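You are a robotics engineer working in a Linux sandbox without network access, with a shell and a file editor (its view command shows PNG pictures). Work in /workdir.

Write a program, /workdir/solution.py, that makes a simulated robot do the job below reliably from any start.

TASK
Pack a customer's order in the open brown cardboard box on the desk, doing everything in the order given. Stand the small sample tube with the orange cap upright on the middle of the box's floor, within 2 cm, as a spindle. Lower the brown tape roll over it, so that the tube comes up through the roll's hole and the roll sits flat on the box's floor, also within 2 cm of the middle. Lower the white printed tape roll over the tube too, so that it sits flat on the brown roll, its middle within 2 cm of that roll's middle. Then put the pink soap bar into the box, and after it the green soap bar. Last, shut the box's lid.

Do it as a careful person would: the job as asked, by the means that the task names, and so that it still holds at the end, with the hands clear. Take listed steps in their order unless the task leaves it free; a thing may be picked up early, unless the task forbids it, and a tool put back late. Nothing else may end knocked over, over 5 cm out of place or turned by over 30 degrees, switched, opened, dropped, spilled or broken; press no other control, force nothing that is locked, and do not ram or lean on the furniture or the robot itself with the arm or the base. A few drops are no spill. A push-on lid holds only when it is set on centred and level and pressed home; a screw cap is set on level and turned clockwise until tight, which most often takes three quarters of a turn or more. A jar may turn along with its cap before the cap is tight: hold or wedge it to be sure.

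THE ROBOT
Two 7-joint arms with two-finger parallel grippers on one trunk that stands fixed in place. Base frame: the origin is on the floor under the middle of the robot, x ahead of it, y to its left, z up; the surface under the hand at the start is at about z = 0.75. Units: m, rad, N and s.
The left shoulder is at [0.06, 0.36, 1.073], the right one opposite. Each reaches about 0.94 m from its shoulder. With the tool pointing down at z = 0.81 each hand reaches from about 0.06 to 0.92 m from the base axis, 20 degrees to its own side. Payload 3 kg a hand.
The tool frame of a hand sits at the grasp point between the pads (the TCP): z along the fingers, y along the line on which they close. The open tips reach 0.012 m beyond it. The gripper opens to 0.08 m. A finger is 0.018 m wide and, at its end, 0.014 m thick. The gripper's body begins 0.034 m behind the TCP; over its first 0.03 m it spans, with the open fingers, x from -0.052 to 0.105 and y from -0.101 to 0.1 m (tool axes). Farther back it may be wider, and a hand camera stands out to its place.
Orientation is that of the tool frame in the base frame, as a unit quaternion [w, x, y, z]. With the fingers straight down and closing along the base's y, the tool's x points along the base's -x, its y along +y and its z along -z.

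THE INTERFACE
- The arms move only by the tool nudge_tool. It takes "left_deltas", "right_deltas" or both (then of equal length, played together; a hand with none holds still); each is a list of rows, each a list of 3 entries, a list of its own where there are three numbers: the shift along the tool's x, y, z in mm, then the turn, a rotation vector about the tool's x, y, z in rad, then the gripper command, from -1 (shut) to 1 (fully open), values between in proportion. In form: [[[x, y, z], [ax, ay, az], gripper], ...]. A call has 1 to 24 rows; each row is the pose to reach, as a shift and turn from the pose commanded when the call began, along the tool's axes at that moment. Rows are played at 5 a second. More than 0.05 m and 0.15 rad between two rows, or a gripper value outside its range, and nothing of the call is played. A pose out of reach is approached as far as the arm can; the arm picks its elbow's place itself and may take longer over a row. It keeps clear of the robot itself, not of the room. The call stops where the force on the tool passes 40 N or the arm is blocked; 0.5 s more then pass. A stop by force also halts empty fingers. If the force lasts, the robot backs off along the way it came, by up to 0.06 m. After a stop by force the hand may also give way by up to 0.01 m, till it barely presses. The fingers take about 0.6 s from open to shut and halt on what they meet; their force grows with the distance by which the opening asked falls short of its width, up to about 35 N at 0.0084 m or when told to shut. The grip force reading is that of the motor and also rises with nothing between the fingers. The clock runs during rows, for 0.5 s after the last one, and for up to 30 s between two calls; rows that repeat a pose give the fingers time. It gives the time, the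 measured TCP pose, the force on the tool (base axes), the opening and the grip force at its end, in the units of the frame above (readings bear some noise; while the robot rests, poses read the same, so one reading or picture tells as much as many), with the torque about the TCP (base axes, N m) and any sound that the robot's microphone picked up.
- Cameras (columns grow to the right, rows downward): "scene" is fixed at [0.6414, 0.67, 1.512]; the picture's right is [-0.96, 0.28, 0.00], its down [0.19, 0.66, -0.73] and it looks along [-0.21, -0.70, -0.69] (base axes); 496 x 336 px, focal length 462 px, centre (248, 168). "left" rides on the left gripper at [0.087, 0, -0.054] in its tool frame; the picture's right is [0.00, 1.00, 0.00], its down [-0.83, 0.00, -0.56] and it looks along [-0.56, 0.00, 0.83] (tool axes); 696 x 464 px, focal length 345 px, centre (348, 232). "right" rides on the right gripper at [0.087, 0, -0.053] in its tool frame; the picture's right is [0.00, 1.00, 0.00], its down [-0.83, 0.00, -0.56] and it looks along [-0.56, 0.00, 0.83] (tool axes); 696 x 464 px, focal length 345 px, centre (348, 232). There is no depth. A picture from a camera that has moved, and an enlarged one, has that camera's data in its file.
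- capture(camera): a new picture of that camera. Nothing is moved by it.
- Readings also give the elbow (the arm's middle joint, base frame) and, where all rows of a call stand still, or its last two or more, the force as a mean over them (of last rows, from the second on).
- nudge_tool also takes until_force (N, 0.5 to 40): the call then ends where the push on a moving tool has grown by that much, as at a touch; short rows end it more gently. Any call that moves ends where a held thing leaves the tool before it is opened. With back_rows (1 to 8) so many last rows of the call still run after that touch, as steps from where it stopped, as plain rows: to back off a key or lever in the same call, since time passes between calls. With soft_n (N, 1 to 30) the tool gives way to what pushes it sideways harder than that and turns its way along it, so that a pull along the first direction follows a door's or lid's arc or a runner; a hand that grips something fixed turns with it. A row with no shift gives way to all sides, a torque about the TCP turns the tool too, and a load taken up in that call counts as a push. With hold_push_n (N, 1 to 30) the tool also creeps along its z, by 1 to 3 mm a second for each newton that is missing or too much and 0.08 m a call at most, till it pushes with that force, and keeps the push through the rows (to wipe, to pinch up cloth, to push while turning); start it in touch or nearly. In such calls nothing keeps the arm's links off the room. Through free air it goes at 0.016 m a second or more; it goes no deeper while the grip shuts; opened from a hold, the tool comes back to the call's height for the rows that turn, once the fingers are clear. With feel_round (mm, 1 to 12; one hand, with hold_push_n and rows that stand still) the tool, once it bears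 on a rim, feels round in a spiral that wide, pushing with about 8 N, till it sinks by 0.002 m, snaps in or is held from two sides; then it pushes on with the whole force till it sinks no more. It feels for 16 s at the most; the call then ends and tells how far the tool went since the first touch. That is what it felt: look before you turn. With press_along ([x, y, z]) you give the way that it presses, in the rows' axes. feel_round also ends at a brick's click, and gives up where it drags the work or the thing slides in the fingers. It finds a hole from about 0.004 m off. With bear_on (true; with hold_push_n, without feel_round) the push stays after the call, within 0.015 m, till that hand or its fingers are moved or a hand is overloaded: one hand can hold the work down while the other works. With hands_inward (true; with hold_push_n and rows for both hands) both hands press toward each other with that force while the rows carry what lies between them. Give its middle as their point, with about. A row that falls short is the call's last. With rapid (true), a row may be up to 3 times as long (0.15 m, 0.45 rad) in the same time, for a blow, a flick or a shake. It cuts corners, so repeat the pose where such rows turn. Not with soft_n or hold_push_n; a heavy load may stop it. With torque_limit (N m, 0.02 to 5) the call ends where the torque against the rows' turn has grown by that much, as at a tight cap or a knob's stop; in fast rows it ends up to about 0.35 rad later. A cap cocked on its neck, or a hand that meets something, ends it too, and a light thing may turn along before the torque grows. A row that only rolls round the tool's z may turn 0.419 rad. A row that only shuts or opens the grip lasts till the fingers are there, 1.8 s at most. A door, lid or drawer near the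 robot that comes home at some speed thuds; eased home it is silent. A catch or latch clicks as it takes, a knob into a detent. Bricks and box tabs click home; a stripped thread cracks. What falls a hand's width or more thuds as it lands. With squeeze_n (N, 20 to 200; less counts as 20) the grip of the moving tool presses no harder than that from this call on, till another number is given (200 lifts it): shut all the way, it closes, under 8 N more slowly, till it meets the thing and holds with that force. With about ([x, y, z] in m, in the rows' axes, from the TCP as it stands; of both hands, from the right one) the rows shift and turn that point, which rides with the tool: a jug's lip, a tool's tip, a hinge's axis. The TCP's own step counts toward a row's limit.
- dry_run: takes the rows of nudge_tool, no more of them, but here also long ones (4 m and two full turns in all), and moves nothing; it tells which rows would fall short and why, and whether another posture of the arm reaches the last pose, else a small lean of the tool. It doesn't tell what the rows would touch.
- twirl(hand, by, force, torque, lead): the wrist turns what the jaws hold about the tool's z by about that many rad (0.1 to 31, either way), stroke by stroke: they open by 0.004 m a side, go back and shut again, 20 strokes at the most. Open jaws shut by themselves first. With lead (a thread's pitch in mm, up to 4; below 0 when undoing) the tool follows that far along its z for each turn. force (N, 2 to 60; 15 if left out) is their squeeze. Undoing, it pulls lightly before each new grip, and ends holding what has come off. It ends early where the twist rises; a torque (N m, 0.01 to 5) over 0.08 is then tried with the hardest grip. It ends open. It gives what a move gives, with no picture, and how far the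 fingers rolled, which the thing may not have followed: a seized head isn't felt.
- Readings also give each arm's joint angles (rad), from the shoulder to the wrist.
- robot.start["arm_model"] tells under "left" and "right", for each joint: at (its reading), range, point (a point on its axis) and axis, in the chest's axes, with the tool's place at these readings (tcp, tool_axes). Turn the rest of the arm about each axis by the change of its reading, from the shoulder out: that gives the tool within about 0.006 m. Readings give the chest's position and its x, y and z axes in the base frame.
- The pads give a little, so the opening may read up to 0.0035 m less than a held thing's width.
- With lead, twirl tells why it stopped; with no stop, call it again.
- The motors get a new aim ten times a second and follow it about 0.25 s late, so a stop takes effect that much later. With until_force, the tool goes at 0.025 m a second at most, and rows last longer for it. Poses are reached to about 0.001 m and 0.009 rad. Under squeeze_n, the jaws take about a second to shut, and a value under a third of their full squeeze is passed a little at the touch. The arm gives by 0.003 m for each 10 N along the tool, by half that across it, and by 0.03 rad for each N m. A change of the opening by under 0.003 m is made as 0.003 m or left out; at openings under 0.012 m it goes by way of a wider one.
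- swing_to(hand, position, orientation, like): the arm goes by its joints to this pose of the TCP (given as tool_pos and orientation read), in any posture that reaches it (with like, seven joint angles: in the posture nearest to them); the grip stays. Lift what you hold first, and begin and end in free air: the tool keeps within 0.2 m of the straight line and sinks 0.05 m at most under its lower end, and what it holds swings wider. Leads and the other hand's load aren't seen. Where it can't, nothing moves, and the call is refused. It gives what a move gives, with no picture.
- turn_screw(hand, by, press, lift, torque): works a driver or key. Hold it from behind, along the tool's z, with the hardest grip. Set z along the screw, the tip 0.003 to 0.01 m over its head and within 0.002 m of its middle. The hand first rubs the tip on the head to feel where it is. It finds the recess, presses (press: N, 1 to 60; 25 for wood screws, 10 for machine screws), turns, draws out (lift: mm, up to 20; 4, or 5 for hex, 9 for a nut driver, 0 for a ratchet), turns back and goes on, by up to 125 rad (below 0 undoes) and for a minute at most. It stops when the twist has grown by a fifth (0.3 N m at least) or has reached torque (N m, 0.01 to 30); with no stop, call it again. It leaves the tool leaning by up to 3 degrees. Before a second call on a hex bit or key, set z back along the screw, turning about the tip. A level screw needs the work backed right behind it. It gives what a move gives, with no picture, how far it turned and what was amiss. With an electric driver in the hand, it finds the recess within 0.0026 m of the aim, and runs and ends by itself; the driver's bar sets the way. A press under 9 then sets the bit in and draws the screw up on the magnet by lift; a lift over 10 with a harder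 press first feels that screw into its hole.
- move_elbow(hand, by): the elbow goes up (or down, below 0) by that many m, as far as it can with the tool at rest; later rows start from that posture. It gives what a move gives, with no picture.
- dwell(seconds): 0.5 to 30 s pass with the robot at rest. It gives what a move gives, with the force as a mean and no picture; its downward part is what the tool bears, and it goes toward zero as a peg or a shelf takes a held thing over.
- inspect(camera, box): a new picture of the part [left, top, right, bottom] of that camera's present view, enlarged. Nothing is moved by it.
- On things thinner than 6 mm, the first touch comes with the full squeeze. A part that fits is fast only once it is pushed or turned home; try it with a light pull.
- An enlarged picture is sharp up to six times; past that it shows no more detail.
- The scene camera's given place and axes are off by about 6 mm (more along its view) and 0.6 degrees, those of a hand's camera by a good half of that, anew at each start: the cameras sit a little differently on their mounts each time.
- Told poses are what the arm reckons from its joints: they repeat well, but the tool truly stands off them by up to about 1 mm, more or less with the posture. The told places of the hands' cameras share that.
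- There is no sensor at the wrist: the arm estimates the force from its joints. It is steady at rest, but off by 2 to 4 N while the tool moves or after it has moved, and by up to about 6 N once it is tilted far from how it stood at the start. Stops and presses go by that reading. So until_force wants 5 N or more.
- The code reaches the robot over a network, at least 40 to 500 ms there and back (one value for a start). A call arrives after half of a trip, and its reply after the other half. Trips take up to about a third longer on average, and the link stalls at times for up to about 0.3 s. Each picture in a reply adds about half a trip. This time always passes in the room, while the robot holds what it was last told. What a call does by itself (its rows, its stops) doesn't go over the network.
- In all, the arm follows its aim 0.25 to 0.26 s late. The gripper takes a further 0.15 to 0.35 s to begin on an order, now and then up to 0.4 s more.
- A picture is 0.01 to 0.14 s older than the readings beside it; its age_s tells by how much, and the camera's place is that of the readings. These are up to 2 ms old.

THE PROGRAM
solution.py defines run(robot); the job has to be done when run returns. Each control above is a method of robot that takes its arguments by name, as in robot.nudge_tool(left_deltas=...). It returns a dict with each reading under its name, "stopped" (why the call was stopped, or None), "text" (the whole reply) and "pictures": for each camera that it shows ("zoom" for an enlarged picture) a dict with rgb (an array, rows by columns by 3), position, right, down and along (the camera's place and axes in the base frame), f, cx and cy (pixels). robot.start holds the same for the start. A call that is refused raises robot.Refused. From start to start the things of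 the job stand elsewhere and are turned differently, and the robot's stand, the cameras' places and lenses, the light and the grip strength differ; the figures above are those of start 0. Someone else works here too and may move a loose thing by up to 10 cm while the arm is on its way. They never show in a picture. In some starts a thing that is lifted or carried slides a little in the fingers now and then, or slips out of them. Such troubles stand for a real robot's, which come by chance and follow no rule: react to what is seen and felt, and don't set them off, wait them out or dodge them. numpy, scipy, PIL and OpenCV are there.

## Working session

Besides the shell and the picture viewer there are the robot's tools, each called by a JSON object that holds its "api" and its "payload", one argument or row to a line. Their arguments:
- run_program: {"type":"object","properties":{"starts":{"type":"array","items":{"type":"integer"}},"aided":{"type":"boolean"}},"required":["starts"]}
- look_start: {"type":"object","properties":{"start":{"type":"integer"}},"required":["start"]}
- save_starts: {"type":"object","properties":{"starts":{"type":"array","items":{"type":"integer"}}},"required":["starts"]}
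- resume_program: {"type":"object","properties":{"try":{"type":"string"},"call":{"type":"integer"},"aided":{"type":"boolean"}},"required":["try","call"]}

Start 0 reads:
t: 0.0
left_tool_pos: [0.6377, 0.1823, 1.2357]
left_orientation: [0.0, 0.0, 1.0, 0.0]
left_force: [0.0, 0.0, 0.0]
left_wrist_torque: [0.0, 0.0, 0.0]
left_grip_width: 0.08
left_gripper_force: 0.1
left_joint angles: [0.232, 0.154, 0.073, 1.449, -0.01, 1.539, 0.305]
left_elbow: [0.1849, 0.3239, 1.3729]
right_tool_pos: [0.49, -0.1849, 1.2009]
right_orientation: [-0.001, 0.002, 1.0, -0.001]
right_force: [0.0, 0.0, 0.0]
right_wrist_torque: [0.0, 0.0, 0.0]
right_grip_width: 0.08
right_gripper_force: 0.1
right_joint angles: [0.185, -0.309, 0.175, 2.065, 0.052, 1.384, 0.344]
right_elbow: [0.0391, -0.3489, 1.399]
chest position: [0.0, -0.0002, 1.0731]
chest axes: [[1.0, 0.0, 0.0], [0.0, 1.0, 0.0], [0.0, 0.0, 1.0]]
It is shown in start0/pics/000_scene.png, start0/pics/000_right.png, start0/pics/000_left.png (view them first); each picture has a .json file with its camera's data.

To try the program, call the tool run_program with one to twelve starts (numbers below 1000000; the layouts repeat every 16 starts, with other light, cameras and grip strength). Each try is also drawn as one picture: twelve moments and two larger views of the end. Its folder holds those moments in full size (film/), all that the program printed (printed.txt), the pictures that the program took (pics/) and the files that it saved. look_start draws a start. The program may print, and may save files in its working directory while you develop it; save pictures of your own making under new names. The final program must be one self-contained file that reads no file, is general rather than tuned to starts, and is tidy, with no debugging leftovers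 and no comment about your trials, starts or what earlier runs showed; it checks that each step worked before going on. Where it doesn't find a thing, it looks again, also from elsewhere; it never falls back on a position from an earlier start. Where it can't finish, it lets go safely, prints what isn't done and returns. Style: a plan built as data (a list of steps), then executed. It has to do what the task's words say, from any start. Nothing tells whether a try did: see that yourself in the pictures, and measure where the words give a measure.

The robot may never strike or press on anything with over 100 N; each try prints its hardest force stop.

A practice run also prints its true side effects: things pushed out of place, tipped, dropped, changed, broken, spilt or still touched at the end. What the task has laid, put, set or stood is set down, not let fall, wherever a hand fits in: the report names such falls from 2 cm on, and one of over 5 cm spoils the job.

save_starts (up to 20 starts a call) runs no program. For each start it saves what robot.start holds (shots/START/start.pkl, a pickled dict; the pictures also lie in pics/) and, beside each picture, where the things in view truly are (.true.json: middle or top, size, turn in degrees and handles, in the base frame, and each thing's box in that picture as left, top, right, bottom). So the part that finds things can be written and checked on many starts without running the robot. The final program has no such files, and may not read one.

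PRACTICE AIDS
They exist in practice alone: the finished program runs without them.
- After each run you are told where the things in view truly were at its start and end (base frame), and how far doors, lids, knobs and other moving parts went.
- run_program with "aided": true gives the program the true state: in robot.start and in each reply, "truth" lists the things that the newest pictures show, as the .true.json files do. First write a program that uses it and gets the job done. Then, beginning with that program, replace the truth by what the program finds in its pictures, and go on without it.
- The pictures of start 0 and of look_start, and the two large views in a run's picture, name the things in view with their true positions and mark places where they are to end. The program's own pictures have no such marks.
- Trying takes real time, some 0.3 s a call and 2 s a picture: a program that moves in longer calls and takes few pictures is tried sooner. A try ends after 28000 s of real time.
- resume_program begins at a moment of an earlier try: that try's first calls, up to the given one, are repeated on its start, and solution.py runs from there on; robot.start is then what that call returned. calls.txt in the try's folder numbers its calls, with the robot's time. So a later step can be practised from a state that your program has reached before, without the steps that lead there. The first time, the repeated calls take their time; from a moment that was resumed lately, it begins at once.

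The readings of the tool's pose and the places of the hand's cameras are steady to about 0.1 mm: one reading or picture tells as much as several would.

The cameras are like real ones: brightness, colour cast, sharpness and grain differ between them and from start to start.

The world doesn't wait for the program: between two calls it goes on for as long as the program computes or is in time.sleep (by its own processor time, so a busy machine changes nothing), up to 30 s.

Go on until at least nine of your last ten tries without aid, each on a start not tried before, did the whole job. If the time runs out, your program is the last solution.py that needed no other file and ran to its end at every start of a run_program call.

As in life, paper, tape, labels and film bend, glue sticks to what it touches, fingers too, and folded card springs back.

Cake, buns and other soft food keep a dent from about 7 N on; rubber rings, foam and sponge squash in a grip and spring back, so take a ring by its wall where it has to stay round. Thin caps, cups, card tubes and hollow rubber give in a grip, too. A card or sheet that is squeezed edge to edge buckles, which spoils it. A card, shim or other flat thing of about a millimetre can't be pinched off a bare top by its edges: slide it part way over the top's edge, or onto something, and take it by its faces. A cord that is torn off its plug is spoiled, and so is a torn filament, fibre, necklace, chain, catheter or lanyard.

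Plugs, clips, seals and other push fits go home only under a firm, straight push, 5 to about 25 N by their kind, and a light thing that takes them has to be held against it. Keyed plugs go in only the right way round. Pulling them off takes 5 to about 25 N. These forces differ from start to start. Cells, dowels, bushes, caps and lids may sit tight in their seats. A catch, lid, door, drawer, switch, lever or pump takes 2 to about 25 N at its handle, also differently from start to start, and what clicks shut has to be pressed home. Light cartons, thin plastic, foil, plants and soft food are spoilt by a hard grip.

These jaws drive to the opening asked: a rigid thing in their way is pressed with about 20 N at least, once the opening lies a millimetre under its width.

```bash
cd /workdir; ls -laR . | head -50; cat start0/pics/*.json; nproc; free -g; python3 -c "import cv2, numpy, scipy; print(cv2.__version__, numpy.__version__, scipy.__version__)"
```

```text
.:
total 16
drwxr-xr-x  4 agent agent 4096 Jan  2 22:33 .
drwxr-xr-x 22 root  root  4096 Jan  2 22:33 ..
drwxr-xr-x  2 agent agent 4096 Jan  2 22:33 pics
drwxr-xr-x  3 agent agent 4096 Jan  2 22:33 start0

./pics:
total 8
drwxr-xr-x 2 agent agent 4096 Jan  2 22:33 .
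drwxr-xr-x 4 agent agent 4096 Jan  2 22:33 ..

./start0:
total 12
drwxr-xr-x 3 agent agent 4096 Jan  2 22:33 .
drwxr-xr-x 4 agent agent 4096 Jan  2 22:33 ..
drwxr-xr-x 2 agent agent 4096 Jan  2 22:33 pics

./start0/pics:
total 1328
drwxr-xr-x 2 agent agent   4096 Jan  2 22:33 .
drwxr-xr-x 3 agent agent   4096 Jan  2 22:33 ..
-rw-r--r-- 1 agent agent    193 Jan  1  1970 000_left.json
-rw-r--r-- 1 agent agent 505299 Jan  1  1970 000_left.png
-rw-r--r-- 1 agent agent    195 Jan  1  1970 000_right.json
-rw-r--r-- 1 agent agent 550133 Jan  1  1970 000_right.png
-rw-r--r-- 1 agent agent    195 Jan  1  1970 000_scene.json
-rw-r--r-- 1 agent agent 276104 Jan  1  1970 000_scene.png
{"position": [0.5509, 0.1826, 1.2899], "right": [-0.0005, 1.0, -0.0003], "down": [0.8272, 0.0006, 0.5618], "along": [0.5618, 0.0, -0.8272], "f": 344.8, "cx": 348.0, "cy": 232.0, "age_s": 0.097}{"position": [0.403, -0.1849, 1.2544], "right": [0.0025, 1.0, -0.0015], "down": [0.828, -0.0012, 0.5607], "along": [0.5607, -0.0026, -0.828], "f": 344.8, "cx": 348.0, "cy": 232.0, "age_s": 0.088}{"position": [0.6414, 0.67, 1.512], "right": [-0.9593, 0.2825, 0.0], "down": [0.1942, 0.6594, -0.7263], "along": [-0.2052, -0.6967, -0.6874], "f": 461.6, "cx": 248.0, "cy": 168.0, "age_s": 0.105}2
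               total        used        free      shared  buff/cache   available
Mem:               3           0           3           0           0           3
Swap:              0           0           0
4.12.0 2.3.5 1.16.1
```

View /workdir/start0/pics/000_scene.png

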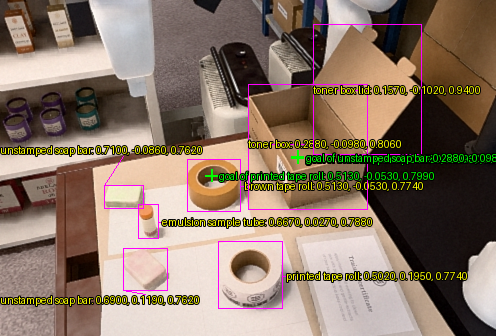

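View /workdir/start0/pics/000_right.png

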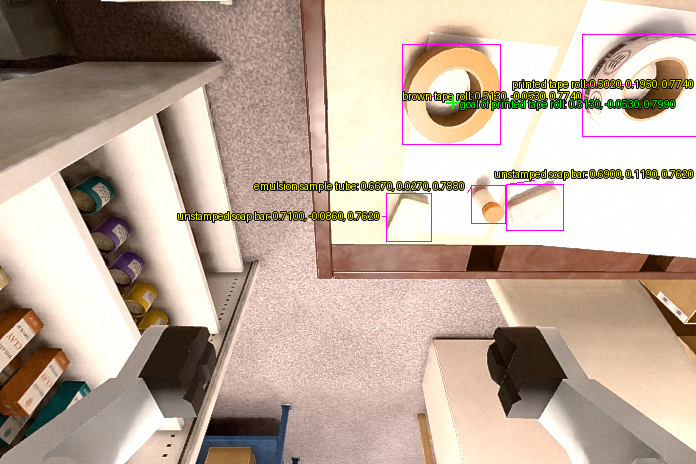

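View /workdir/start0/pics/000_left.png

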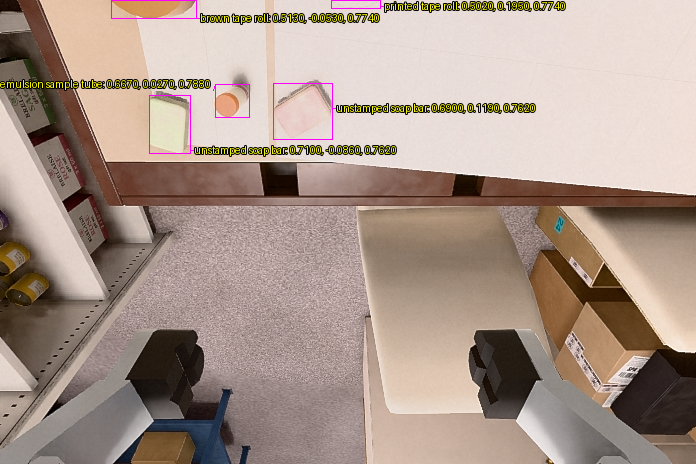

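{"api": "save_starts", "payload": {
  "starts": [0,1,2,3,4,5,6,7,8,9,10,11,12,13,14,15]
}}

```text
shots/0: start.pkl, pics/000_scene.true.json, pics/000_right.true.json, pics/000_left.true.json
shots/1: start.pkl, pics/000_scene.true.json, pics/000_right.true.json, pics/000_left.true.json
shots/2: start.pkl, pics/000_scene.true.json, pics/000_right.true.json, pics/000_left.true.json
shots/3: start.pkl, pics/000_scene.true.json, pics/000_right.true.json, pics/000_left.true.json
shots/4: start.pkl, pics/000_scene.true.json, pics/000_right.true.json, pics/000_left.true.json
shots/5: start.pkl, pics/000_scene.true.json, pics/000_right.true.json, pics/000_left.true.json
shots/6: start.pkl, pics/000_scene.true.json, pics/000_right.true.json, pics/000_left.true.json
shots/7: start.pkl, pics/000_scene.true.json, pics/000_right.true.json, pics/000_left.true.json
shots/8: start.pkl, pics/000_scene.true.json, pics/000_right.true.json, pics/000_left.true.json
shots/9: start.pkl, pics/000_scene.true.json, pics/000_right.true.json, pics/000_left.true.json
shots/10: start.pkl, pics/000_scene.true.json, pics/000_right.true.json, pics/000_left.true.json
shots/11: start.pkl, pics/000_scene.true.json, pics/000_right.true.json, pics/000_left.true.json
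shots/12: start.pkl, pics/000_scene.true.json, pics/000_right.true.json, pics/000_left.true.json
shots/13: start.pkl, pics/000_scene.true.json, pics/000_right.true.json, pics/000_left.true.json
shots/14: start.pkl, pics/000_scene.true.json, pics/000_right.true.json, pics/000_left.true.json
shots/15: start.pkl, pics/000_scene.true.json, pics/000_right.true.json, pics/000_left.true.json
```

```bash
cd /workdir; ls shots/0 shots/0/pics; cat shots/0/pics/000_scene.true.json; echo; python3 -c "
import pickle
s=pickle.load(open('shots/0/start.pkl','rb'))
for k,v in s.items():
    if k=='pictures':
        for c,p in v.items(): print(c,{a:(b if a!='rgb' else b.shape) for a,b in p.items()})
    else: print(k,':',v)
"
```

```text
shots/0:
pics
start.pkl

shots/0/pics:
000_left.json
000_left.png
000_left.true.json
000_right.json
000_right.png
000_right.true.json
000_scene.json
000_scene.png
000_scene.true.json
{"time_s": 0.0, "things": [{"name": "emulsion sample tube", "centre": [0.667, 0.027, 0.788], "size": [0.029, 0.029, 0.075], "yaw": 167.0, "tilt": 0, "foot_top_z": [0.75, 0.825], "box": [138, 204, 158, 238]}, {"name": "toner box", "top": [0.288, -0.098, 0.754], "size": [0.27, 0.156], "yaw": 92.0}, {"name": "brown tape roll", "centre": [0.513, -0.053, 0.774], "size": [0.116, 0.116, 0.048], "yaw": -69.0, "tilt": 0, "foot_top_z": [0.75, 0.798], "box": [187, 159, 240, 211]}, {"name": "printed tape roll", "centre": [0.502, 0.195, 0.774], "size": [0.116, 0.116, 0.048], "yaw": 122.0, "tilt": 0, "foot_top_z": [0.75, 0.798], "box": [218, 241, 282, 308]}, {"name": "unstamped soap bar", "centre": [0.69, 0.119, 0.762], "size": [0.076, 0.052, 0.024], "yaw": 119.0, "tilt": 0, "foot_top_z": [0.75, 0.774], "box": [123, 248, 167, 290]}, {"name": "toner box", "centre": [0.288, -0.098, 0.806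], "size": [0.284, 0.17, 0.113], "yaw": 92.0, "tilt": 0, "foot_top_z": [0.75, 0.863], "box": [248, 84, 367, 209]}, {"name": "unstamped soap bar", "centre": [0.71, -0.086, 0.762], "size": [0.076, 0.052, 0.024], "yaw": 162.0, "tilt": 0, "foot_top_z": [0.75, 0.774], "box": [104, 185, 143, 208]}, {"name": "toner box lid", "centre": [0.157, -0.102, 0.94], "handles": [[0.107, -0.024, 1.023]], "moves": "turns", "axis": [0.03, -1.0, 0.0], "pivot": [0.203, -0.101, 0.863], "now": 120.0, "shut_open": [0.0, 130.0], "box": [313, 24, 421, 154]}]}
stopped : None
text : t: 0.0
left_tool_pos: [0.6377, 0.1823, 1.2357]
left_orientation: [0.0, 0.0, 1.0, 0.0]
left_force: [0.0, 0.0, 0.0]
left_wrist_torque: [0.0, 0.0, 0.0]
left_grip_width: 0.08
left_gripper_force: 0.1
left_joint angles: [0.232, 0.154, 0.073, 1.449, -0.01, 1.539, 0.305]
left_elbow: [0.1849, 0.3239, 1.3729]
right_tool_pos: [0.49, -0.1849, 1.2009]
right_orientation: [-0.001, 0.002, 1.0, -0.001]
right_force: [0.0, 0.0, 0.0]
right_wrist_torque: [0.0, 0.0, 0.0]
right_grip_width: 0.08
right_gripper_force: 0.1
right_joint angles: [0.185, -0.309, 0.175, 2.065, 0.052, 1.384, 0.344]
right_elbow: [0.0391, -0.3489, 1.399]
chest position: [0.0, -0.0002, 1.0731]
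chest axes: [[1.0, 0.0, 0.0], [0.0, 1.0, 0.0], [0.0, 0.0, 1.0]]
t : 0.0
left_tool_pos : [0.6377, 0.1823, 1.2357]
left_orientation : [0.0, 0.0, 1.0, 0.0]
left_force : [0.0, 0.0, 0.0]
left_wrist_torque : [0.0, 0.0, 0.0]
left_grip_width : 0.08
left_gripper_force : 0.1
left_joint angles : [0.232, 0.154, 0.073, 1.449, -0.01, 1.539, 0.305]
left_elbow : [0.1849, 0.3239, 1.3729]
right_tool_pos : [0.49, -0.1849, 1.2009]
right_orientation : [-0.001, 0.002, 1.0, -0.001]
right_force : [0.0, 0.0, 0.0]
right_wrist_torque : [0.0, 0.0, 0.0]
right_grip_width : 0.08
right_gripper_force : 0.1
right_joint angles : [0.185, -0.309, 0.175, 2.065, 0.052, 1.384, 0.344]
right_elbow : [0.0391, -0.3489, 1.399]
chest position : [0.0, -0.0002, 1.0731]
chest axes : [[1.0, 0.0, 0.0], [0.0, 1.0, 0.0], [0.0, 0.0, 1.0]]
scene {'position': array([0.6414, 0.67  , 1.512 ]), 'right': array([-0.9593,  0.2825,  0.    ]), 'down': array([ 0.1942,  0.6594, -0.7263]), 'along': array([-0.2052, -0.6967, -0.6874]), 'f': 461.6, 'cx': 248.0, 'cy': 168.0, 'age_s': 0.105, 'rgb': (336, 496, 3)}
right {'position': array([ 0.403 , -0.1849,  1.2544]), 'right': array([ 0.0025,  1.    , -0.0015]), 'down': array([ 0.828 , -0.0012,  0.5607]), 'along': array([ 0.5607, -0.0026, -0.828 ]), 'f': 344.8, 'cx': 348.0, 'cy': 232.0, 'age_s': 0.088, 'rgb': (464, 696, 3)}
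left {'position': array([0.5509, 0.1826, 1.2899]), 'right': array([-5.e-04,  1.e+00, -3.e-04]), 'down': array([8.272e-01, 6.000e-04, 5.618e-01]), 'along': array([ 0.5618,  0.    , -0.8272]), 'f': 344.8, 'cx': 348.0, 'cy': 232.0, 'age_s': 0.097, 'rgb': (464, 696, 3)}
arm_model : {'left': {'at': [0.233, 0.15411, 0.07313, 1.44932, -0.01117, 1.53886, 0.30508], 'range': [[-2.86234, 2.86234], [-1.72788, 1.72788], [-2.86234, 2.86234], [0.10472, 3.03687], [-2.86234, 2.86234], [-0.57596, 3.12414], [-3.64774, 2.07694]], 'point': [[0.06, 0.36, 0.0], [0.06, 0.36, 0.0], [0.1072, 0.3488, 0.3123], [0.1849, 0.3242, 0.2996], [0.5538, 0.2088, 0.3697], [0.5538, 0.2088, 0.3697], [0.6377, 0.1823, 0.2627]], 'axis': [[0.0, 0.0, -1.0], [0.2309, 0.973, 0.0], [-0.1494, 0.0354, -0.9881], [0.3004, 0.9537, -0.0112], [-0.9532, 0.3006, 0.0323], [0.3008, 0.9537, 0.0], [0.0003, -0.0001, 1.0]], 'slides': [False, False, False, False, False, False, False], 'tcp': [0.6376, 0.1823, 0.1627], 'tool_axes': [[-1.0, 0.0004, 0.0003], [0.0004, 1.0, 0.0001], [-0.0003, 0.0001, -1.0]]}, 'right': {'at': [0.18518, -0.30945, 0.17383, 2.06403, 0.05306, 1.38457, 0.34453], 'range': [[-2.86234, 2.86234], [-1.72788, 1.72788], [-2.86234, 2.86234], [0.10472, 3.03687], [-2.86234, 2.86234], [-0.57596, 3.12414], [-3.64774, 2.07694]], 'point': [[0.06, -0.36, 0.0], [0.06, -0.36, 0.0], [-0.0346, -0.3777, 0.301], [0.0389, -0.3494, 0.3257], [0.4075, -0.2141, 0.3349], [0.4075, -0.2141, 0.3349], [0.4902, -0.1848, 0.2278]], 'axis': [[0.0, 0.0, 1.0], [-0.184, 0.9829, 0.0], [-0.2993, -0.056, 0.9525], [-0.3431, 0.9378, -0.0526], [0.9259, 0.3283, -0.1869], [-0.3343, 0.9425, -0.0005], [-0.0015, -0.001, -1.0]], 'slides': [False, False, False, False, False, False, False], 'tcp': [0.4901, -0.1849, 0.1278], 'tool_axes': [[-1.0, 0.0037, 0.0015], [0.0037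, 1.0, -0.001], [-0.0015, -0.001, -1.0]]}}
```

```bash
cd /workdir; python3 -c "
import pickle,json,numpy as np,cv2
for i in range(16):
    s=pickle.load(open(f'shots/{i}/start.pkl','rb'))
    print('==',i,s['left_tool_pos'],s['right_tool_pos'],s['chest position'], s['pictures']['scene']['position'], s['pictures']['scene']['along'], s['pictures']['scene']['f'], s['pictures']['left']['f'])
    seen={}
    for c in ['scene','left','right']:
        for t in json.load(open(f'shots/{i}/pics/000_{c}.true.json'))['things']:
            key=(t['name'],tuple(t.get('centre',t.get('top'))))
            seen.setdefault(key,[t,[]])[1].append(c)
    for k in sorted(seen):
        t,cs=seen[k]
        print('  ',k,t.get('size'),t.get('yaw'),t.get('tilt'),t.get('pivot',''),t.get('axis',''),t.get('now',''),t.get('handles',''),cs)
ims=[cv2.imread(f'shots/{i}/pics/000_scene.png') for i in range(16)]
for k in range(2):
  cv2.imwrite(f'pics/scenes{k}.png',np.vstack([np.hstack(ims[k*8+r*3:k*8+r*3+3] if r<2 else ims[k*8+6:k*8+8]+[ims[0]*0]) for r in range(3)]))
"
```

```text
== 0 [0.6377, 0.1823, 1.2357] [0.49, -0.1849, 1.2009] [0.0, -0.0002, 1.0731] [0.6414 0.67   1.512 ] [-0.2052 -0.6967 -0.6874] 461.6 344.8
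   ('brown tape roll', (0.513, -0.053, 0.774)) [0.116, 0.116, 0.048] -69.0 0     ['scene', 'left', 'right']
   ('emulsion sample tube', (0.667, 0.027, 0.788)) [0.029, 0.029, 0.075] 167.0 0     ['scene', 'left', 'right']
   ('printed tape roll', (0.502, 0.195, 0.774)) [0.116, 0.116, 0.048] 122.0 0     ['scene', 'left', 'right']
   ('toner box', (0.288, -0.098, 0.754)) [0.27, 0.156] 92.0 None     ['scene', 'left', 'right']
   ('toner box', (0.288, -0.098, 0.806)) [0.284, 0.17, 0.113] 92.0 0     ['scene', 'left', 'right']
   ('toner box lid', (0.157, -0.102, 0.94)) None None None [0.203, -0.101, 0.863] [0.03, -1.0, 0.0] 120.0 [[0.107, -0.024, 1.023]] ['scene', 'left', 'right']
   ('unstamped soap bar', (0.69, 0.119, 0.762)) [0.076, 0.052, 0.024] 119.0 0     ['scene', 'left', 'right']
   ('unstamped soap bar', (0.71, -0.086, 0.762)) [0.076, 0.052, 0.024] 162.0 0     ['scene', 'left', 'right']
== 1 [0.6443, 0.2728, 1.248] [0.4825, -0.2132, 1.2363] [-0.0001, 0.0001, 1.073] [ 0.9393 -0.0779  1.6761] [-0.4946  0.1936 -0.8473] 371.8 344.8
   ('brown tape roll', (0.527, -0.077, 0.774)) [0.116, 0.116, 0.048] 46.0 0     ['scene', 'left', 'right']
   ('emulsion sample tube', (0.486, 0.077, 0.788)) [0.029, 0.029, 0.075] -59.0 0     ['scene', 'left', 'right']
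   ('printed tape roll', (0.523, 0.227, 0.774)) [0.116, 0.116, 0.048] -76.0 0     ['scene', 'left', 'right']
   ('toner box', (0.288, -0.098, 0.754)) [0.27, 0.156] 92.0 None     ['scene', 'left', 'right']
   ('toner box', (0.288, -0.098, 0.806)) [0.284, 0.17, 0.113] 92.0 0     ['scene', 'left', 'right']
   ('toner box lid', (0.157, -0.102, 0.94)) None None None [0.203, -0.101, 0.863] [0.04, -1.0, 0.0] 120.0 [[0.107, -0.024, 1.023]] ['scene', 'left', 'right']
   ('unstamped soap bar', (0.675, 0.102, 0.762)) [0.076, 0.052, 0.024] -151.0 0     ['scene', 'left', 'right']
   ('unstamped soap bar', (0.679, -0.086, 0.762)) [0.076, 0.052, 0.024] -2.0 0     ['scene', 'left', 'right']
== 2 [0.4879, 0.2446, 1.1961] [0.5058, -0.2755, 1.2378] [0.0002, 0.0001, 1.0731] [ 0.9435 -0.1136  1.6983] [-0.4847  0.1493 -0.8619] 344.8 344.8
   ('brown tape roll', (0.629, -0.08, 0.774)) [0.116, 0.116, 0.048] 2.0 0     ['scene', 'left', 'right']
   ('emulsion sample tube', (0.457, 0.075, 0.788)) [0.029, 0.029, 0.075] 124.0 1     ['scene', 'left', 'right']
   ('printed tape roll', (0.496, 0.195, 0.774)) [0.116, 0.116, 0.048] 176.0 0     ['scene', 'left', 'right']
   ('toner box', (0.288, -0.098, 0.754)) [0.27, 0.156] 92.0 None     ['scene', 'left', 'right']
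   ('toner box', (0.288, -0.098, 0.806)) [0.284, 0.17, 0.113] 92.0 0     ['scene', 'left', 'right']
   ('toner box lid', (0.157, -0.102, 0.94)) None None None [0.203, -0.101, 0.863] [0.03, -1.0, 0.0] 120.0 [[0.107, -0.024, 1.023]] ['scene', 'left', 'right']
   ('unstamped soap bar', (0.729, 0.145, 0.762)) [0.076, 0.052, 0.024] 2.0 0     ['scene', 'left', 'right']
   ('unstamped soap bar', (0.745, -0.089, 0.762)) [0.076, 0.052, 0.024] 112.0 0     ['scene', 'left', 'right']
== 3 [0.6182, 0.2797, 1.1753] [0.4975, -0.2052, 1.2522] [-0.0, -0.0, 1.073] [ 1.0312 -0.3905  1.4369] [-0.6053  0.4845 -0.6315] 372.4 344.8
   ('brown tape roll', (0.508, -0.048, 0.774)) [0.116, 0.116, 0.048] 173.0 0     ['scene', 'left', 'right']
   ('emulsion sample tube', (0.623, 0.07, 0.788)) [0.029, 0.029, 0.075] -80.0 1     ['scene', 'left', 'right']
   ('printed tape roll', (0.516, 0.296, 0.774)) [0.116, 0.116, 0.048] -20.0 0     ['scene', 'left', 'right']
   ('toner box', (0.313, -0.032, 0.806)) [0.284, 0.17, 0.113] 90.0 0     ['scene', 'left', 'right']
   ('toner box lid', (0.182, -0.032, 0.94)) None None None [0.228, -0.032, 0.863] [0.0, -1.0, 0.0] 120.0 [[0.134, 0.047, 1.023]] ['scene', 'left', 'right']
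   ('unstamped soap bar', (0.701, -0.094, 0.762)) [0.076, 0.052, 0.024] 179.0 0     ['scene', 'left', 'right']
   ('unstamped soap bar', (0.722, 0.086, 0.762)) [0.076, 0.052, 0.024] 122.0 0     ['scene', 'left', 'right']
== 4 [0.6486, 0.1436, 1.183] [0.5482, -0.2582, 1.2135] [0.0001, -0.0002, 1.0732] [ 1.3578 -0.2505  1.7376] [-0.7029  0.1767 -0.689 ] 461.6 344.8
   ('brown tape roll', (0.535, -0.092, 0.774)) [0.116, 0.116, 0.048] 72.0 0     ['scene', 'left', 'right']
   ('emulsion sample tube', (0.559, 0.042, 0.788)) [0.029, 0.029, 0.075] 135.0 0     ['scene', 'left', 'right']
   ('printed tape roll', (0.533, 0.176, 0.774)) [0.116, 0.116, 0.048] -78.0 0     ['scene', 'left', 'right']
   ('toner box', (0.349, -0.142, 0.806)) [0.284, 0.17, 0.113] 93.0 0     ['scene', 'left', 'right']
   ('toner box lid', (0.218, -0.148, 0.94)) None None None [0.264, -0.146, 0.863] [0.05, -1.0, 0.0] 120.0 [[0.167, -0.071, 1.023]] ['scene', 'left', 'right']
   ('unstamped soap bar', (0.712, -0.11, 0.762)) [0.076, 0.052, 0.024] 73.0 0     ['scene', 'left', 'right']
   ('unstamped soap bar', (0.731, 0.146, 0.762)) [0.076, 0.052, 0.024] 168.0 0     ['scene', 'left', 'right']
== 5 [0.4706, 0.1183, 1.2277] [0.4542, -0.2775, 1.1605] [0.0, -0.0002, 1.073] [0.7654 0.6982 1.4846] [-0.2806 -0.7256 -0.6283] 346.3 344.8
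   ('brown tape roll', (0.58, -0.032, 0.774)) [0.116, 0.116, 0.048] 126.0 0     ['scene', 'left', 'right']
   ('emulsion sample tube', (0.469, -0.086, 0.788)) [0.029, 0.029, 0.075] -175.0 1     ['scene', 'left', 'right']
   ('printed tape roll', (0.51, 0.329, 0.774)) [0.116, 0.116, 0.048] -153.0 0     ['scene', 'left', 'right']
   ('toner box', (0.336, -0.139, 0.754)) [0.27, 0.156] 93.0 None     ['scene', 'left', 'right']
   ('toner box', (0.336, -0.139, 0.806)) [0.284, 0.17, 0.113] 93.0 0     ['scene', 'left', 'right']
   ('toner box lid', (0.205, -0.146, 0.94)) None None None [0.251, -0.143, 0.863] [0.05, -1.0, 0.0] 120.0 [[0.153, -0.069, 1.023]] ['scene', 'left', 'right']
   ('unstamped soap bar', (0.726, 0.083, 0.762)) [0.076, 0.052, 0.024] 121.0 0     ['scene', 'left', 'right']
   ('unstamped soap bar', (0.733, -0.032, 0.762)) [0.076, 0.052, 0.024] 46.0 0     ['scene', 'left', 'right']
== 6 [0.5627, 0.2826, 1.2161] [0.4788, -0.2497, 1.1655] [-0.0001, -0.0001, 1.073] [0.2164 0.7085 1.4807] [ 0.2188 -0.7616 -0.6099] 372.0 344.8
   ('brown tape roll', (0.565, -0.033, 0.774)) [0.116, 0.116, 0.048] 30.0 0     ['scene', 'left', 'right']
   ('emulsion sample tube', (0.447, -0.019, 0.788)) [0.029, 0.029, 0.075] -106.0 1     ['scene', 'left', 'right']
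   ('printed tape roll', (0.544, 0.261, 0.774)) [0.116, 0.116, 0.048] -14.0 0     ['scene', 'left', 'right']
   ('toner box', (0.288, -0.098, 0.754)) [0.27, 0.156] 92.0 None     ['scene', 'left', 'right']
   ('toner box', (0.288, -0.098, 0.806)) [0.284, 0.17, 0.113] 92.0 0     ['scene', 'left', 'right']
   ('toner box lid', (0.157, -0.102, 0.94)) None None None [0.203, -0.101, 0.863] [0.04, -1.0, 0.0] 120.0 [[0.107, -0.024, 1.023]] ['scene', 'left', 'right']
   ('unstamped soap bar', (0.705, 0.079, 0.762)) [0.076, 0.052, 0.024] -93.0 0     ['scene', 'left', 'right']
   ('unstamped soap bar', (0.707, -0.083, 0.762)) [0.076, 0.052, 0.024] 6.0 0     ['scene', 'left', 'right']
== 7 [0.492, 0.1942, 1.1865] [0.4864, -0.1731, 1.2122] [-0.0001, -0.0, 1.073] [1.0724 0.1378 1.5953] [-0.6436 -0.0933 -0.7597] 386.1 344.8
   ('brown tape roll', (0.57, -0.034, 0.774)) [0.116, 0.116, 0.048] 15.0 0     ['scene', 'left', 'right']
   ('emulsion sample tube', (0.575, 0.075, 0.788)) [0.029, 0.029, 0.075] -162.0 0     ['scene', 'left', 'right']
   ('printed tape roll', (0.526, 0.305, 0.774)) [0.116, 0.116, 0.048] -89.0 0     ['scene', 'left', 'right']
   ('toner box', (0.317, -0.053, 0.806)) [0.284, 0.17, 0.113] 88.0 0     ['scene', 'left', 'right']
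   ('toner box lid', (0.186, -0.049, 0.94)) None None None [0.232, -0.051, 0.863] [-0.03, -1.0, 0.0] 120.0 [[0.14, 0.032, 1.023]] ['scene', 'left', 'right']
   ('unstamped soap bar', (0.713, 0.086, 0.762)) [0.076, 0.052, 0.024] 110.0 0     ['scene', 'left', 'right']
   ('unstamped soap bar', (0.741, -0.047, 0.762)) [0.076, 0.052, 0.024] 59.0 0     ['scene', 'left', 'right']
== 8 [0.5232, 0.224, 1.2481] [0.5626, -0.3232, 1.2134] [-0.0002, 0.0001, 1.073] [0.1752 0.7307 1.4695] [ 0.2273 -0.7813 -0.5813] 323.5 344.8
   ('brown tape roll', (0.522, -0.078, 0.774)) [0.116, 0.116, 0.048] 51.0 0     ['scene', 'left', 'right']
   ('emulsion sample tube', (0.556, 0.038, 0.788)) [0.029, 0.029, 0.075] -134.0 0     ['scene', 'left', 'right']
   ('printed tape roll', (0.517, 0.299, 0.774)) [0.116, 0.116, 0.048] -66.0 0     ['scene', 'left', 'right']
   ('toner box', (0.288, -0.098, 0.754)) [0.27, 0.156] 92.0 None     ['scene', 'left', 'right']
   ('toner box', (0.288, -0.098, 0.806)) [0.284, 0.17, 0.113] 92.0 0     ['scene', 'left', 'right']
   ('toner box lid', (0.157, -0.102, 0.94)) None None None [0.203, -0.101, 0.863] [0.03, -1.0, 0.0] 120.0 [[0.107, -0.024, 1.023]] ['scene', 'left', 'right']
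   ('unstamped soap bar', (0.677, -0.073, 0.762)) [0.076, 0.052, 0.024] -45.0 0     ['scene', 'left', 'right']
   ('unstamped soap bar', (0.687, 0.123, 0.762)) [0.076, 0.052, 0.024] -78.0 0     ['scene', 'left', 'right']
== 9 [0.5773, 0.2259, 1.2035] [0.5563, -0.2089, 1.2259] [-0.0002, 0.0001, 1.0728] [ 1.0264 -0.1734  1.6128] [-0.5686  0.2011 -0.7977] 361.1 344.8
   ('brown tape roll', (0.572, -0.04, 0.774)) [0.116, 0.116, 0.048] 7.0 0     ['scene', 'left', 'right']
   ('emulsion sample tube', (0.454, -0.057, 0.788)) [0.029, 0.029, 0.075] 136.0 0     ['scene', 'left', 'right']
   ('printed tape roll', (0.548, 0.325, 0.774)) [0.116, 0.116, 0.048] -7.0 0     ['scene', 'left', 'right']
   ('toner box', (0.311, -0.102, 0.806)) [0.284, 0.17, 0.113] 87.0 0     ['scene', 'left', 'right']
   ('toner box lid', (0.18, -0.095, 0.94)) None None None [0.226, -0.098, 0.863] [-0.05, -1.0, 0.0] 120.0 [[0.136, -0.013, 1.023]] ['scene', 'left', 'right']
   ('unstamped soap bar', (0.546, 0.145, 0.762)) [0.076, 0.052, 0.024] 160.0 0     ['scene', 'left', 'right']
   ('unstamped soap bar', (0.729, -0.089, 0.762)) [0.076, 0.052, 0.024] 126.0 0     ['scene', 'left', 'right']
== 10 [0.4773, 0.1894, 1.2365] [0.584, -0.234, 1.2272] [0.0001, -0.0, 1.073] [0.935  0.5169 1.4875] [-0.5252 -0.5975 -0.606 ] 388.8 344.8
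   ('brown tape roll', (0.579, -0.085, 0.774)) [0.116, 0.116, 0.048] 83.0 0     ['scene', 'left', 'right']
   ('emulsion sample tube', (0.549, 0.054, 0.788)) [0.029, 0.029, 0.075] 18.0 0     ['scene', 'left', 'right']
   ('printed tape roll', (0.523, 0.264, 0.774)) [0.116, 0.116, 0.048] -93.0 0     ['scene', 'left', 'right']
   ('toner box', (0.288, -0.098, 0.806)) [0.284, 0.17, 0.113] 92.0 0     ['scene', 'left', 'right']
   ('toner box lid', (0.157, -0.102, 0.94)) None None None [0.203, -0.101, 0.863] [0.04, -1.0, 0.0] 120.0 [[0.107, -0.024, 1.023]] ['scene', 'left', 'right']
   ('unstamped soap bar', (0.661, 0.113, 0.762)) [0.076, 0.052, 0.024] -166.0 0     ['scene', 'left', 'right']
   ('unstamped soap bar', (0.706, -0.026, 0.762)) [0.076, 0.052, 0.024] -140.0 0     ['scene', 'left', 'right']
== 11 [0.5721, 0.1997, 1.2096] [0.4893, -0.1751, 1.2479] [-0.0001, -0.0001, 1.0729] [ 0.9219 -0.498   1.4418] [-0.5397  0.5724 -0.6173] 354.6 344.8
   ('brown tape roll', (0.479, -0.029, 0.774)) [0.116, 0.116, 0.048] -78.0 0     ['scene', 'left', 'right']
   ('emulsion sample tube', (0.605, 0.055, 0.788)) [0.029, 0.029, 0.075] -41.0 0     ['scene', 'left', 'right']
   ('printed tape roll', (0.518, 0.288, 0.774)) [0.116, 0.116, 0.048] -8.0 0     ['scene', 'left', 'right']
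   ('toner box', (0.288, -0.098, 0.806)) [0.284, 0.17, 0.113] 92.0 0     ['scene', 'left', 'right']
   ('toner box lid', (0.157, -0.102, 0.94)) None None None [0.203, -0.101, 0.863] [0.03, -1.0, 0.0] 120.0 [[0.107, -0.024, 1.023]] ['scene', 'left', 'right']
   ('unstamped soap bar', (0.566, 0.175, 0.762)) [0.076, 0.052, 0.024] -11.0 0     ['scene', 'left', 'right']
   ('unstamped soap bar', (0.677, -0.094, 0.762)) [0.076, 0.052, 0.024] -62.0 0     ['scene', 'left', 'right']
== 12 [0.4668, 0.1314, 1.2538] [0.518, -0.1842, 1.2256] [0.0, 0.0001, 1.073] [0.1877 0.7286 1.4132] [ 0.2367 -0.8269 -0.5101] 377.3 344.8
   ('brown tape roll', (0.577, -0.088, 0.774)) [0.116, 0.116, 0.048] -54.0 0     ['scene', 'left', 'right']
   ('emulsion sample tube', (0.507, 0.07, 0.788)) [0.029, 0.029, 0.075] 86.0 0     ['scene', 'left', 'right']
   ('printed tape roll', (0.507, 0.193, 0.774)) [0.116, 0.116, 0.048] -157.0 0     ['scene', 'left', 'right']
   ('toner box', (0.288, -0.098, 0.754)) [0.27, 0.156] 92.0 None     ['scene', 'left', 'right']
   ('toner box', (0.288, -0.098, 0.806)) [0.284, 0.17, 0.113] 92.0 0     ['scene', 'left', 'right']
   ('toner box lid', (0.157, -0.102, 0.94)) None None None [0.203, -0.101, 0.863] [0.04, -1.0, 0.0] 120.0 [[0.107, -0.024, 1.023]] ['scene', 'left', 'right']
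   ('unstamped soap bar', (0.725, 0.078, 0.762)) [0.076, 0.052, 0.024] -30.0 0     ['scene', 'left', 'right']
   ('unstamped soap bar', (0.75, -0.038, 0.762)) [0.076, 0.052, 0.024] 172.0 0     ['scene', 'left', 'right']
== 13 [0.5552, 0.1676, 1.194] [0.5569, -0.2893, 1.2442] [-0.0001, -0.0001, 1.073] [0.9077 0.2061 1.6919] [-0.4334 -0.2632 -0.8619] 359.1 344.8
   ('brown tape roll', (0.462, -0.064, 0.774)) [0.116, 0.116, 0.048] -11.0 0     ['scene', 'left', 'right']
   ('emulsion sample tube', (0.564, -0.073, 0.788)) [0.029, 0.029, 0.075] -74.0 0     ['scene', 'left', 'right']
   ('printed tape roll', (0.513, 0.242, 0.774)) [0.116, 0.116, 0.048] -27.0 0     ['scene', 'left', 'right']
   ('toner box', (0.288, -0.098, 0.754)) [0.27, 0.156] 92.0 None     ['scene', 'left', 'right']
   ('toner box', (0.288, -0.098, 0.806)) [0.284, 0.17, 0.113] 92.0 0     ['scene', 'left', 'right']
   ('toner box lid', (0.157, -0.102, 0.94)) None None None [0.203, -0.101, 0.863] [0.03, -1.0, 0.0] 120.0 [[0.107, -0.024, 1.023]] ['scene', 'left', 'right']
   ('unstamped soap bar', (0.684, -0.032, 0.762)) [0.076, 0.052, 0.024] -28.0 0     ['scene', 'left', 'right']
   ('unstamped soap bar', (0.733, 0.144, 0.762)) [0.076, 0.052, 0.024] 179.0 0     ['scene', 'left', 'right']
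== 14 [0.5661, 0.1707, 1.2156] [0.5623, -0.2711, 1.1558] [-0.0, 0.0002, 1.073] [0.9328 0.0705 1.6843] [-0.5084 -0.1215 -0.8525] 361.8 344.8
   ('brown tape roll', (0.549, -0.093, 0.774)) [0.116, 0.116, 0.048] -166.0 0     ['scene', 'left', 'right']
   ('emulsion sample tube', (0.542, 0.029, 0.788)) [0.029, 0.029, 0.075] -58.0 0     ['scene', 'left', 'right']
   ('printed tape roll', (0.542, 0.258, 0.774)) [0.116, 0.116, 0.048] 91.0 0     ['scene', 'left', 'right']
   ('toner box', (0.288, -0.098, 0.754)) [0.27, 0.156] 92.0 None     ['scene', 'left', 'right']
   ('toner box', (0.288, -0.098, 0.806)) [0.284, 0.17, 0.113] 92.0 0     ['scene', 'left', 'right']
   ('toner box lid', (0.157, -0.102, 0.94)) None None None [0.203, -0.101, 0.863] [0.03, -1.0, 0.0] 120.0 [[0.107, -0.024, 1.023]] ['scene', 'left', 'right']
   ('unstamped soap bar', (0.711, -0.094, 0.762)) [0.076, 0.052, 0.024] 124.0 0     ['scene', 'left', 'right']
   ('unstamped soap bar', (0.714, 0.076, 0.762)) [0.076, 0.052, 0.024] -141.0 0     ['scene', 'left', 'right']
== 15 [0.4773, 0.2333, 1.1585] [0.462, -0.2531, 1.2098] [0.0001, -0.0001, 1.0729] [1.0765 0.3668 1.4695] [-0.7323 -0.3327 -0.5942] 397.9 344.8
   ('brown tape roll', (0.474, -0.08, 0.774)) [0.116, 0.116, 0.048] -47.0 0     ['scene', 'left', 'right']
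   ('certificate holder', (0.318, 0.26, 0.752)) [0.25, 0.17, 0.005] 82.0 0     ['scene', 'left', 'right']
   ('emulsion sample tube', (0.641, -0.068, 0.788)) [0.029, 0.029, 0.075] 138.0 0     ['scene', 'left', 'right']
   ('printed tape roll', (0.528, 0.37, 0.774)) [0.116, 0.116, 0.048] 97.0 0     ['scene', 'left', 'right']
   ('toner box', (0.288, -0.098, 0.806)) [0.284, 0.17, 0.113] 92.0 0     ['scene', 'left', 'right']
   ('toner box lid', (0.157, -0.102, 0.94)) None None None [0.203, -0.101, 0.863] [0.03, -1.0, 0.0] 120.0 [[0.107, -0.024, 1.023]] ['scene', 'left', 'right']
   ('unstamped soap bar', (0.536, 0.193, 0.762)) [0.076, 0.052, 0.024] -141.0 0     ['scene', 'left', 'right']
   ('unstamped soap bar', (0.715, -0.032, 0.762)) [0.076, 0.052, 0.024] 96.0 0     ['scene', 'left', 'right']
```

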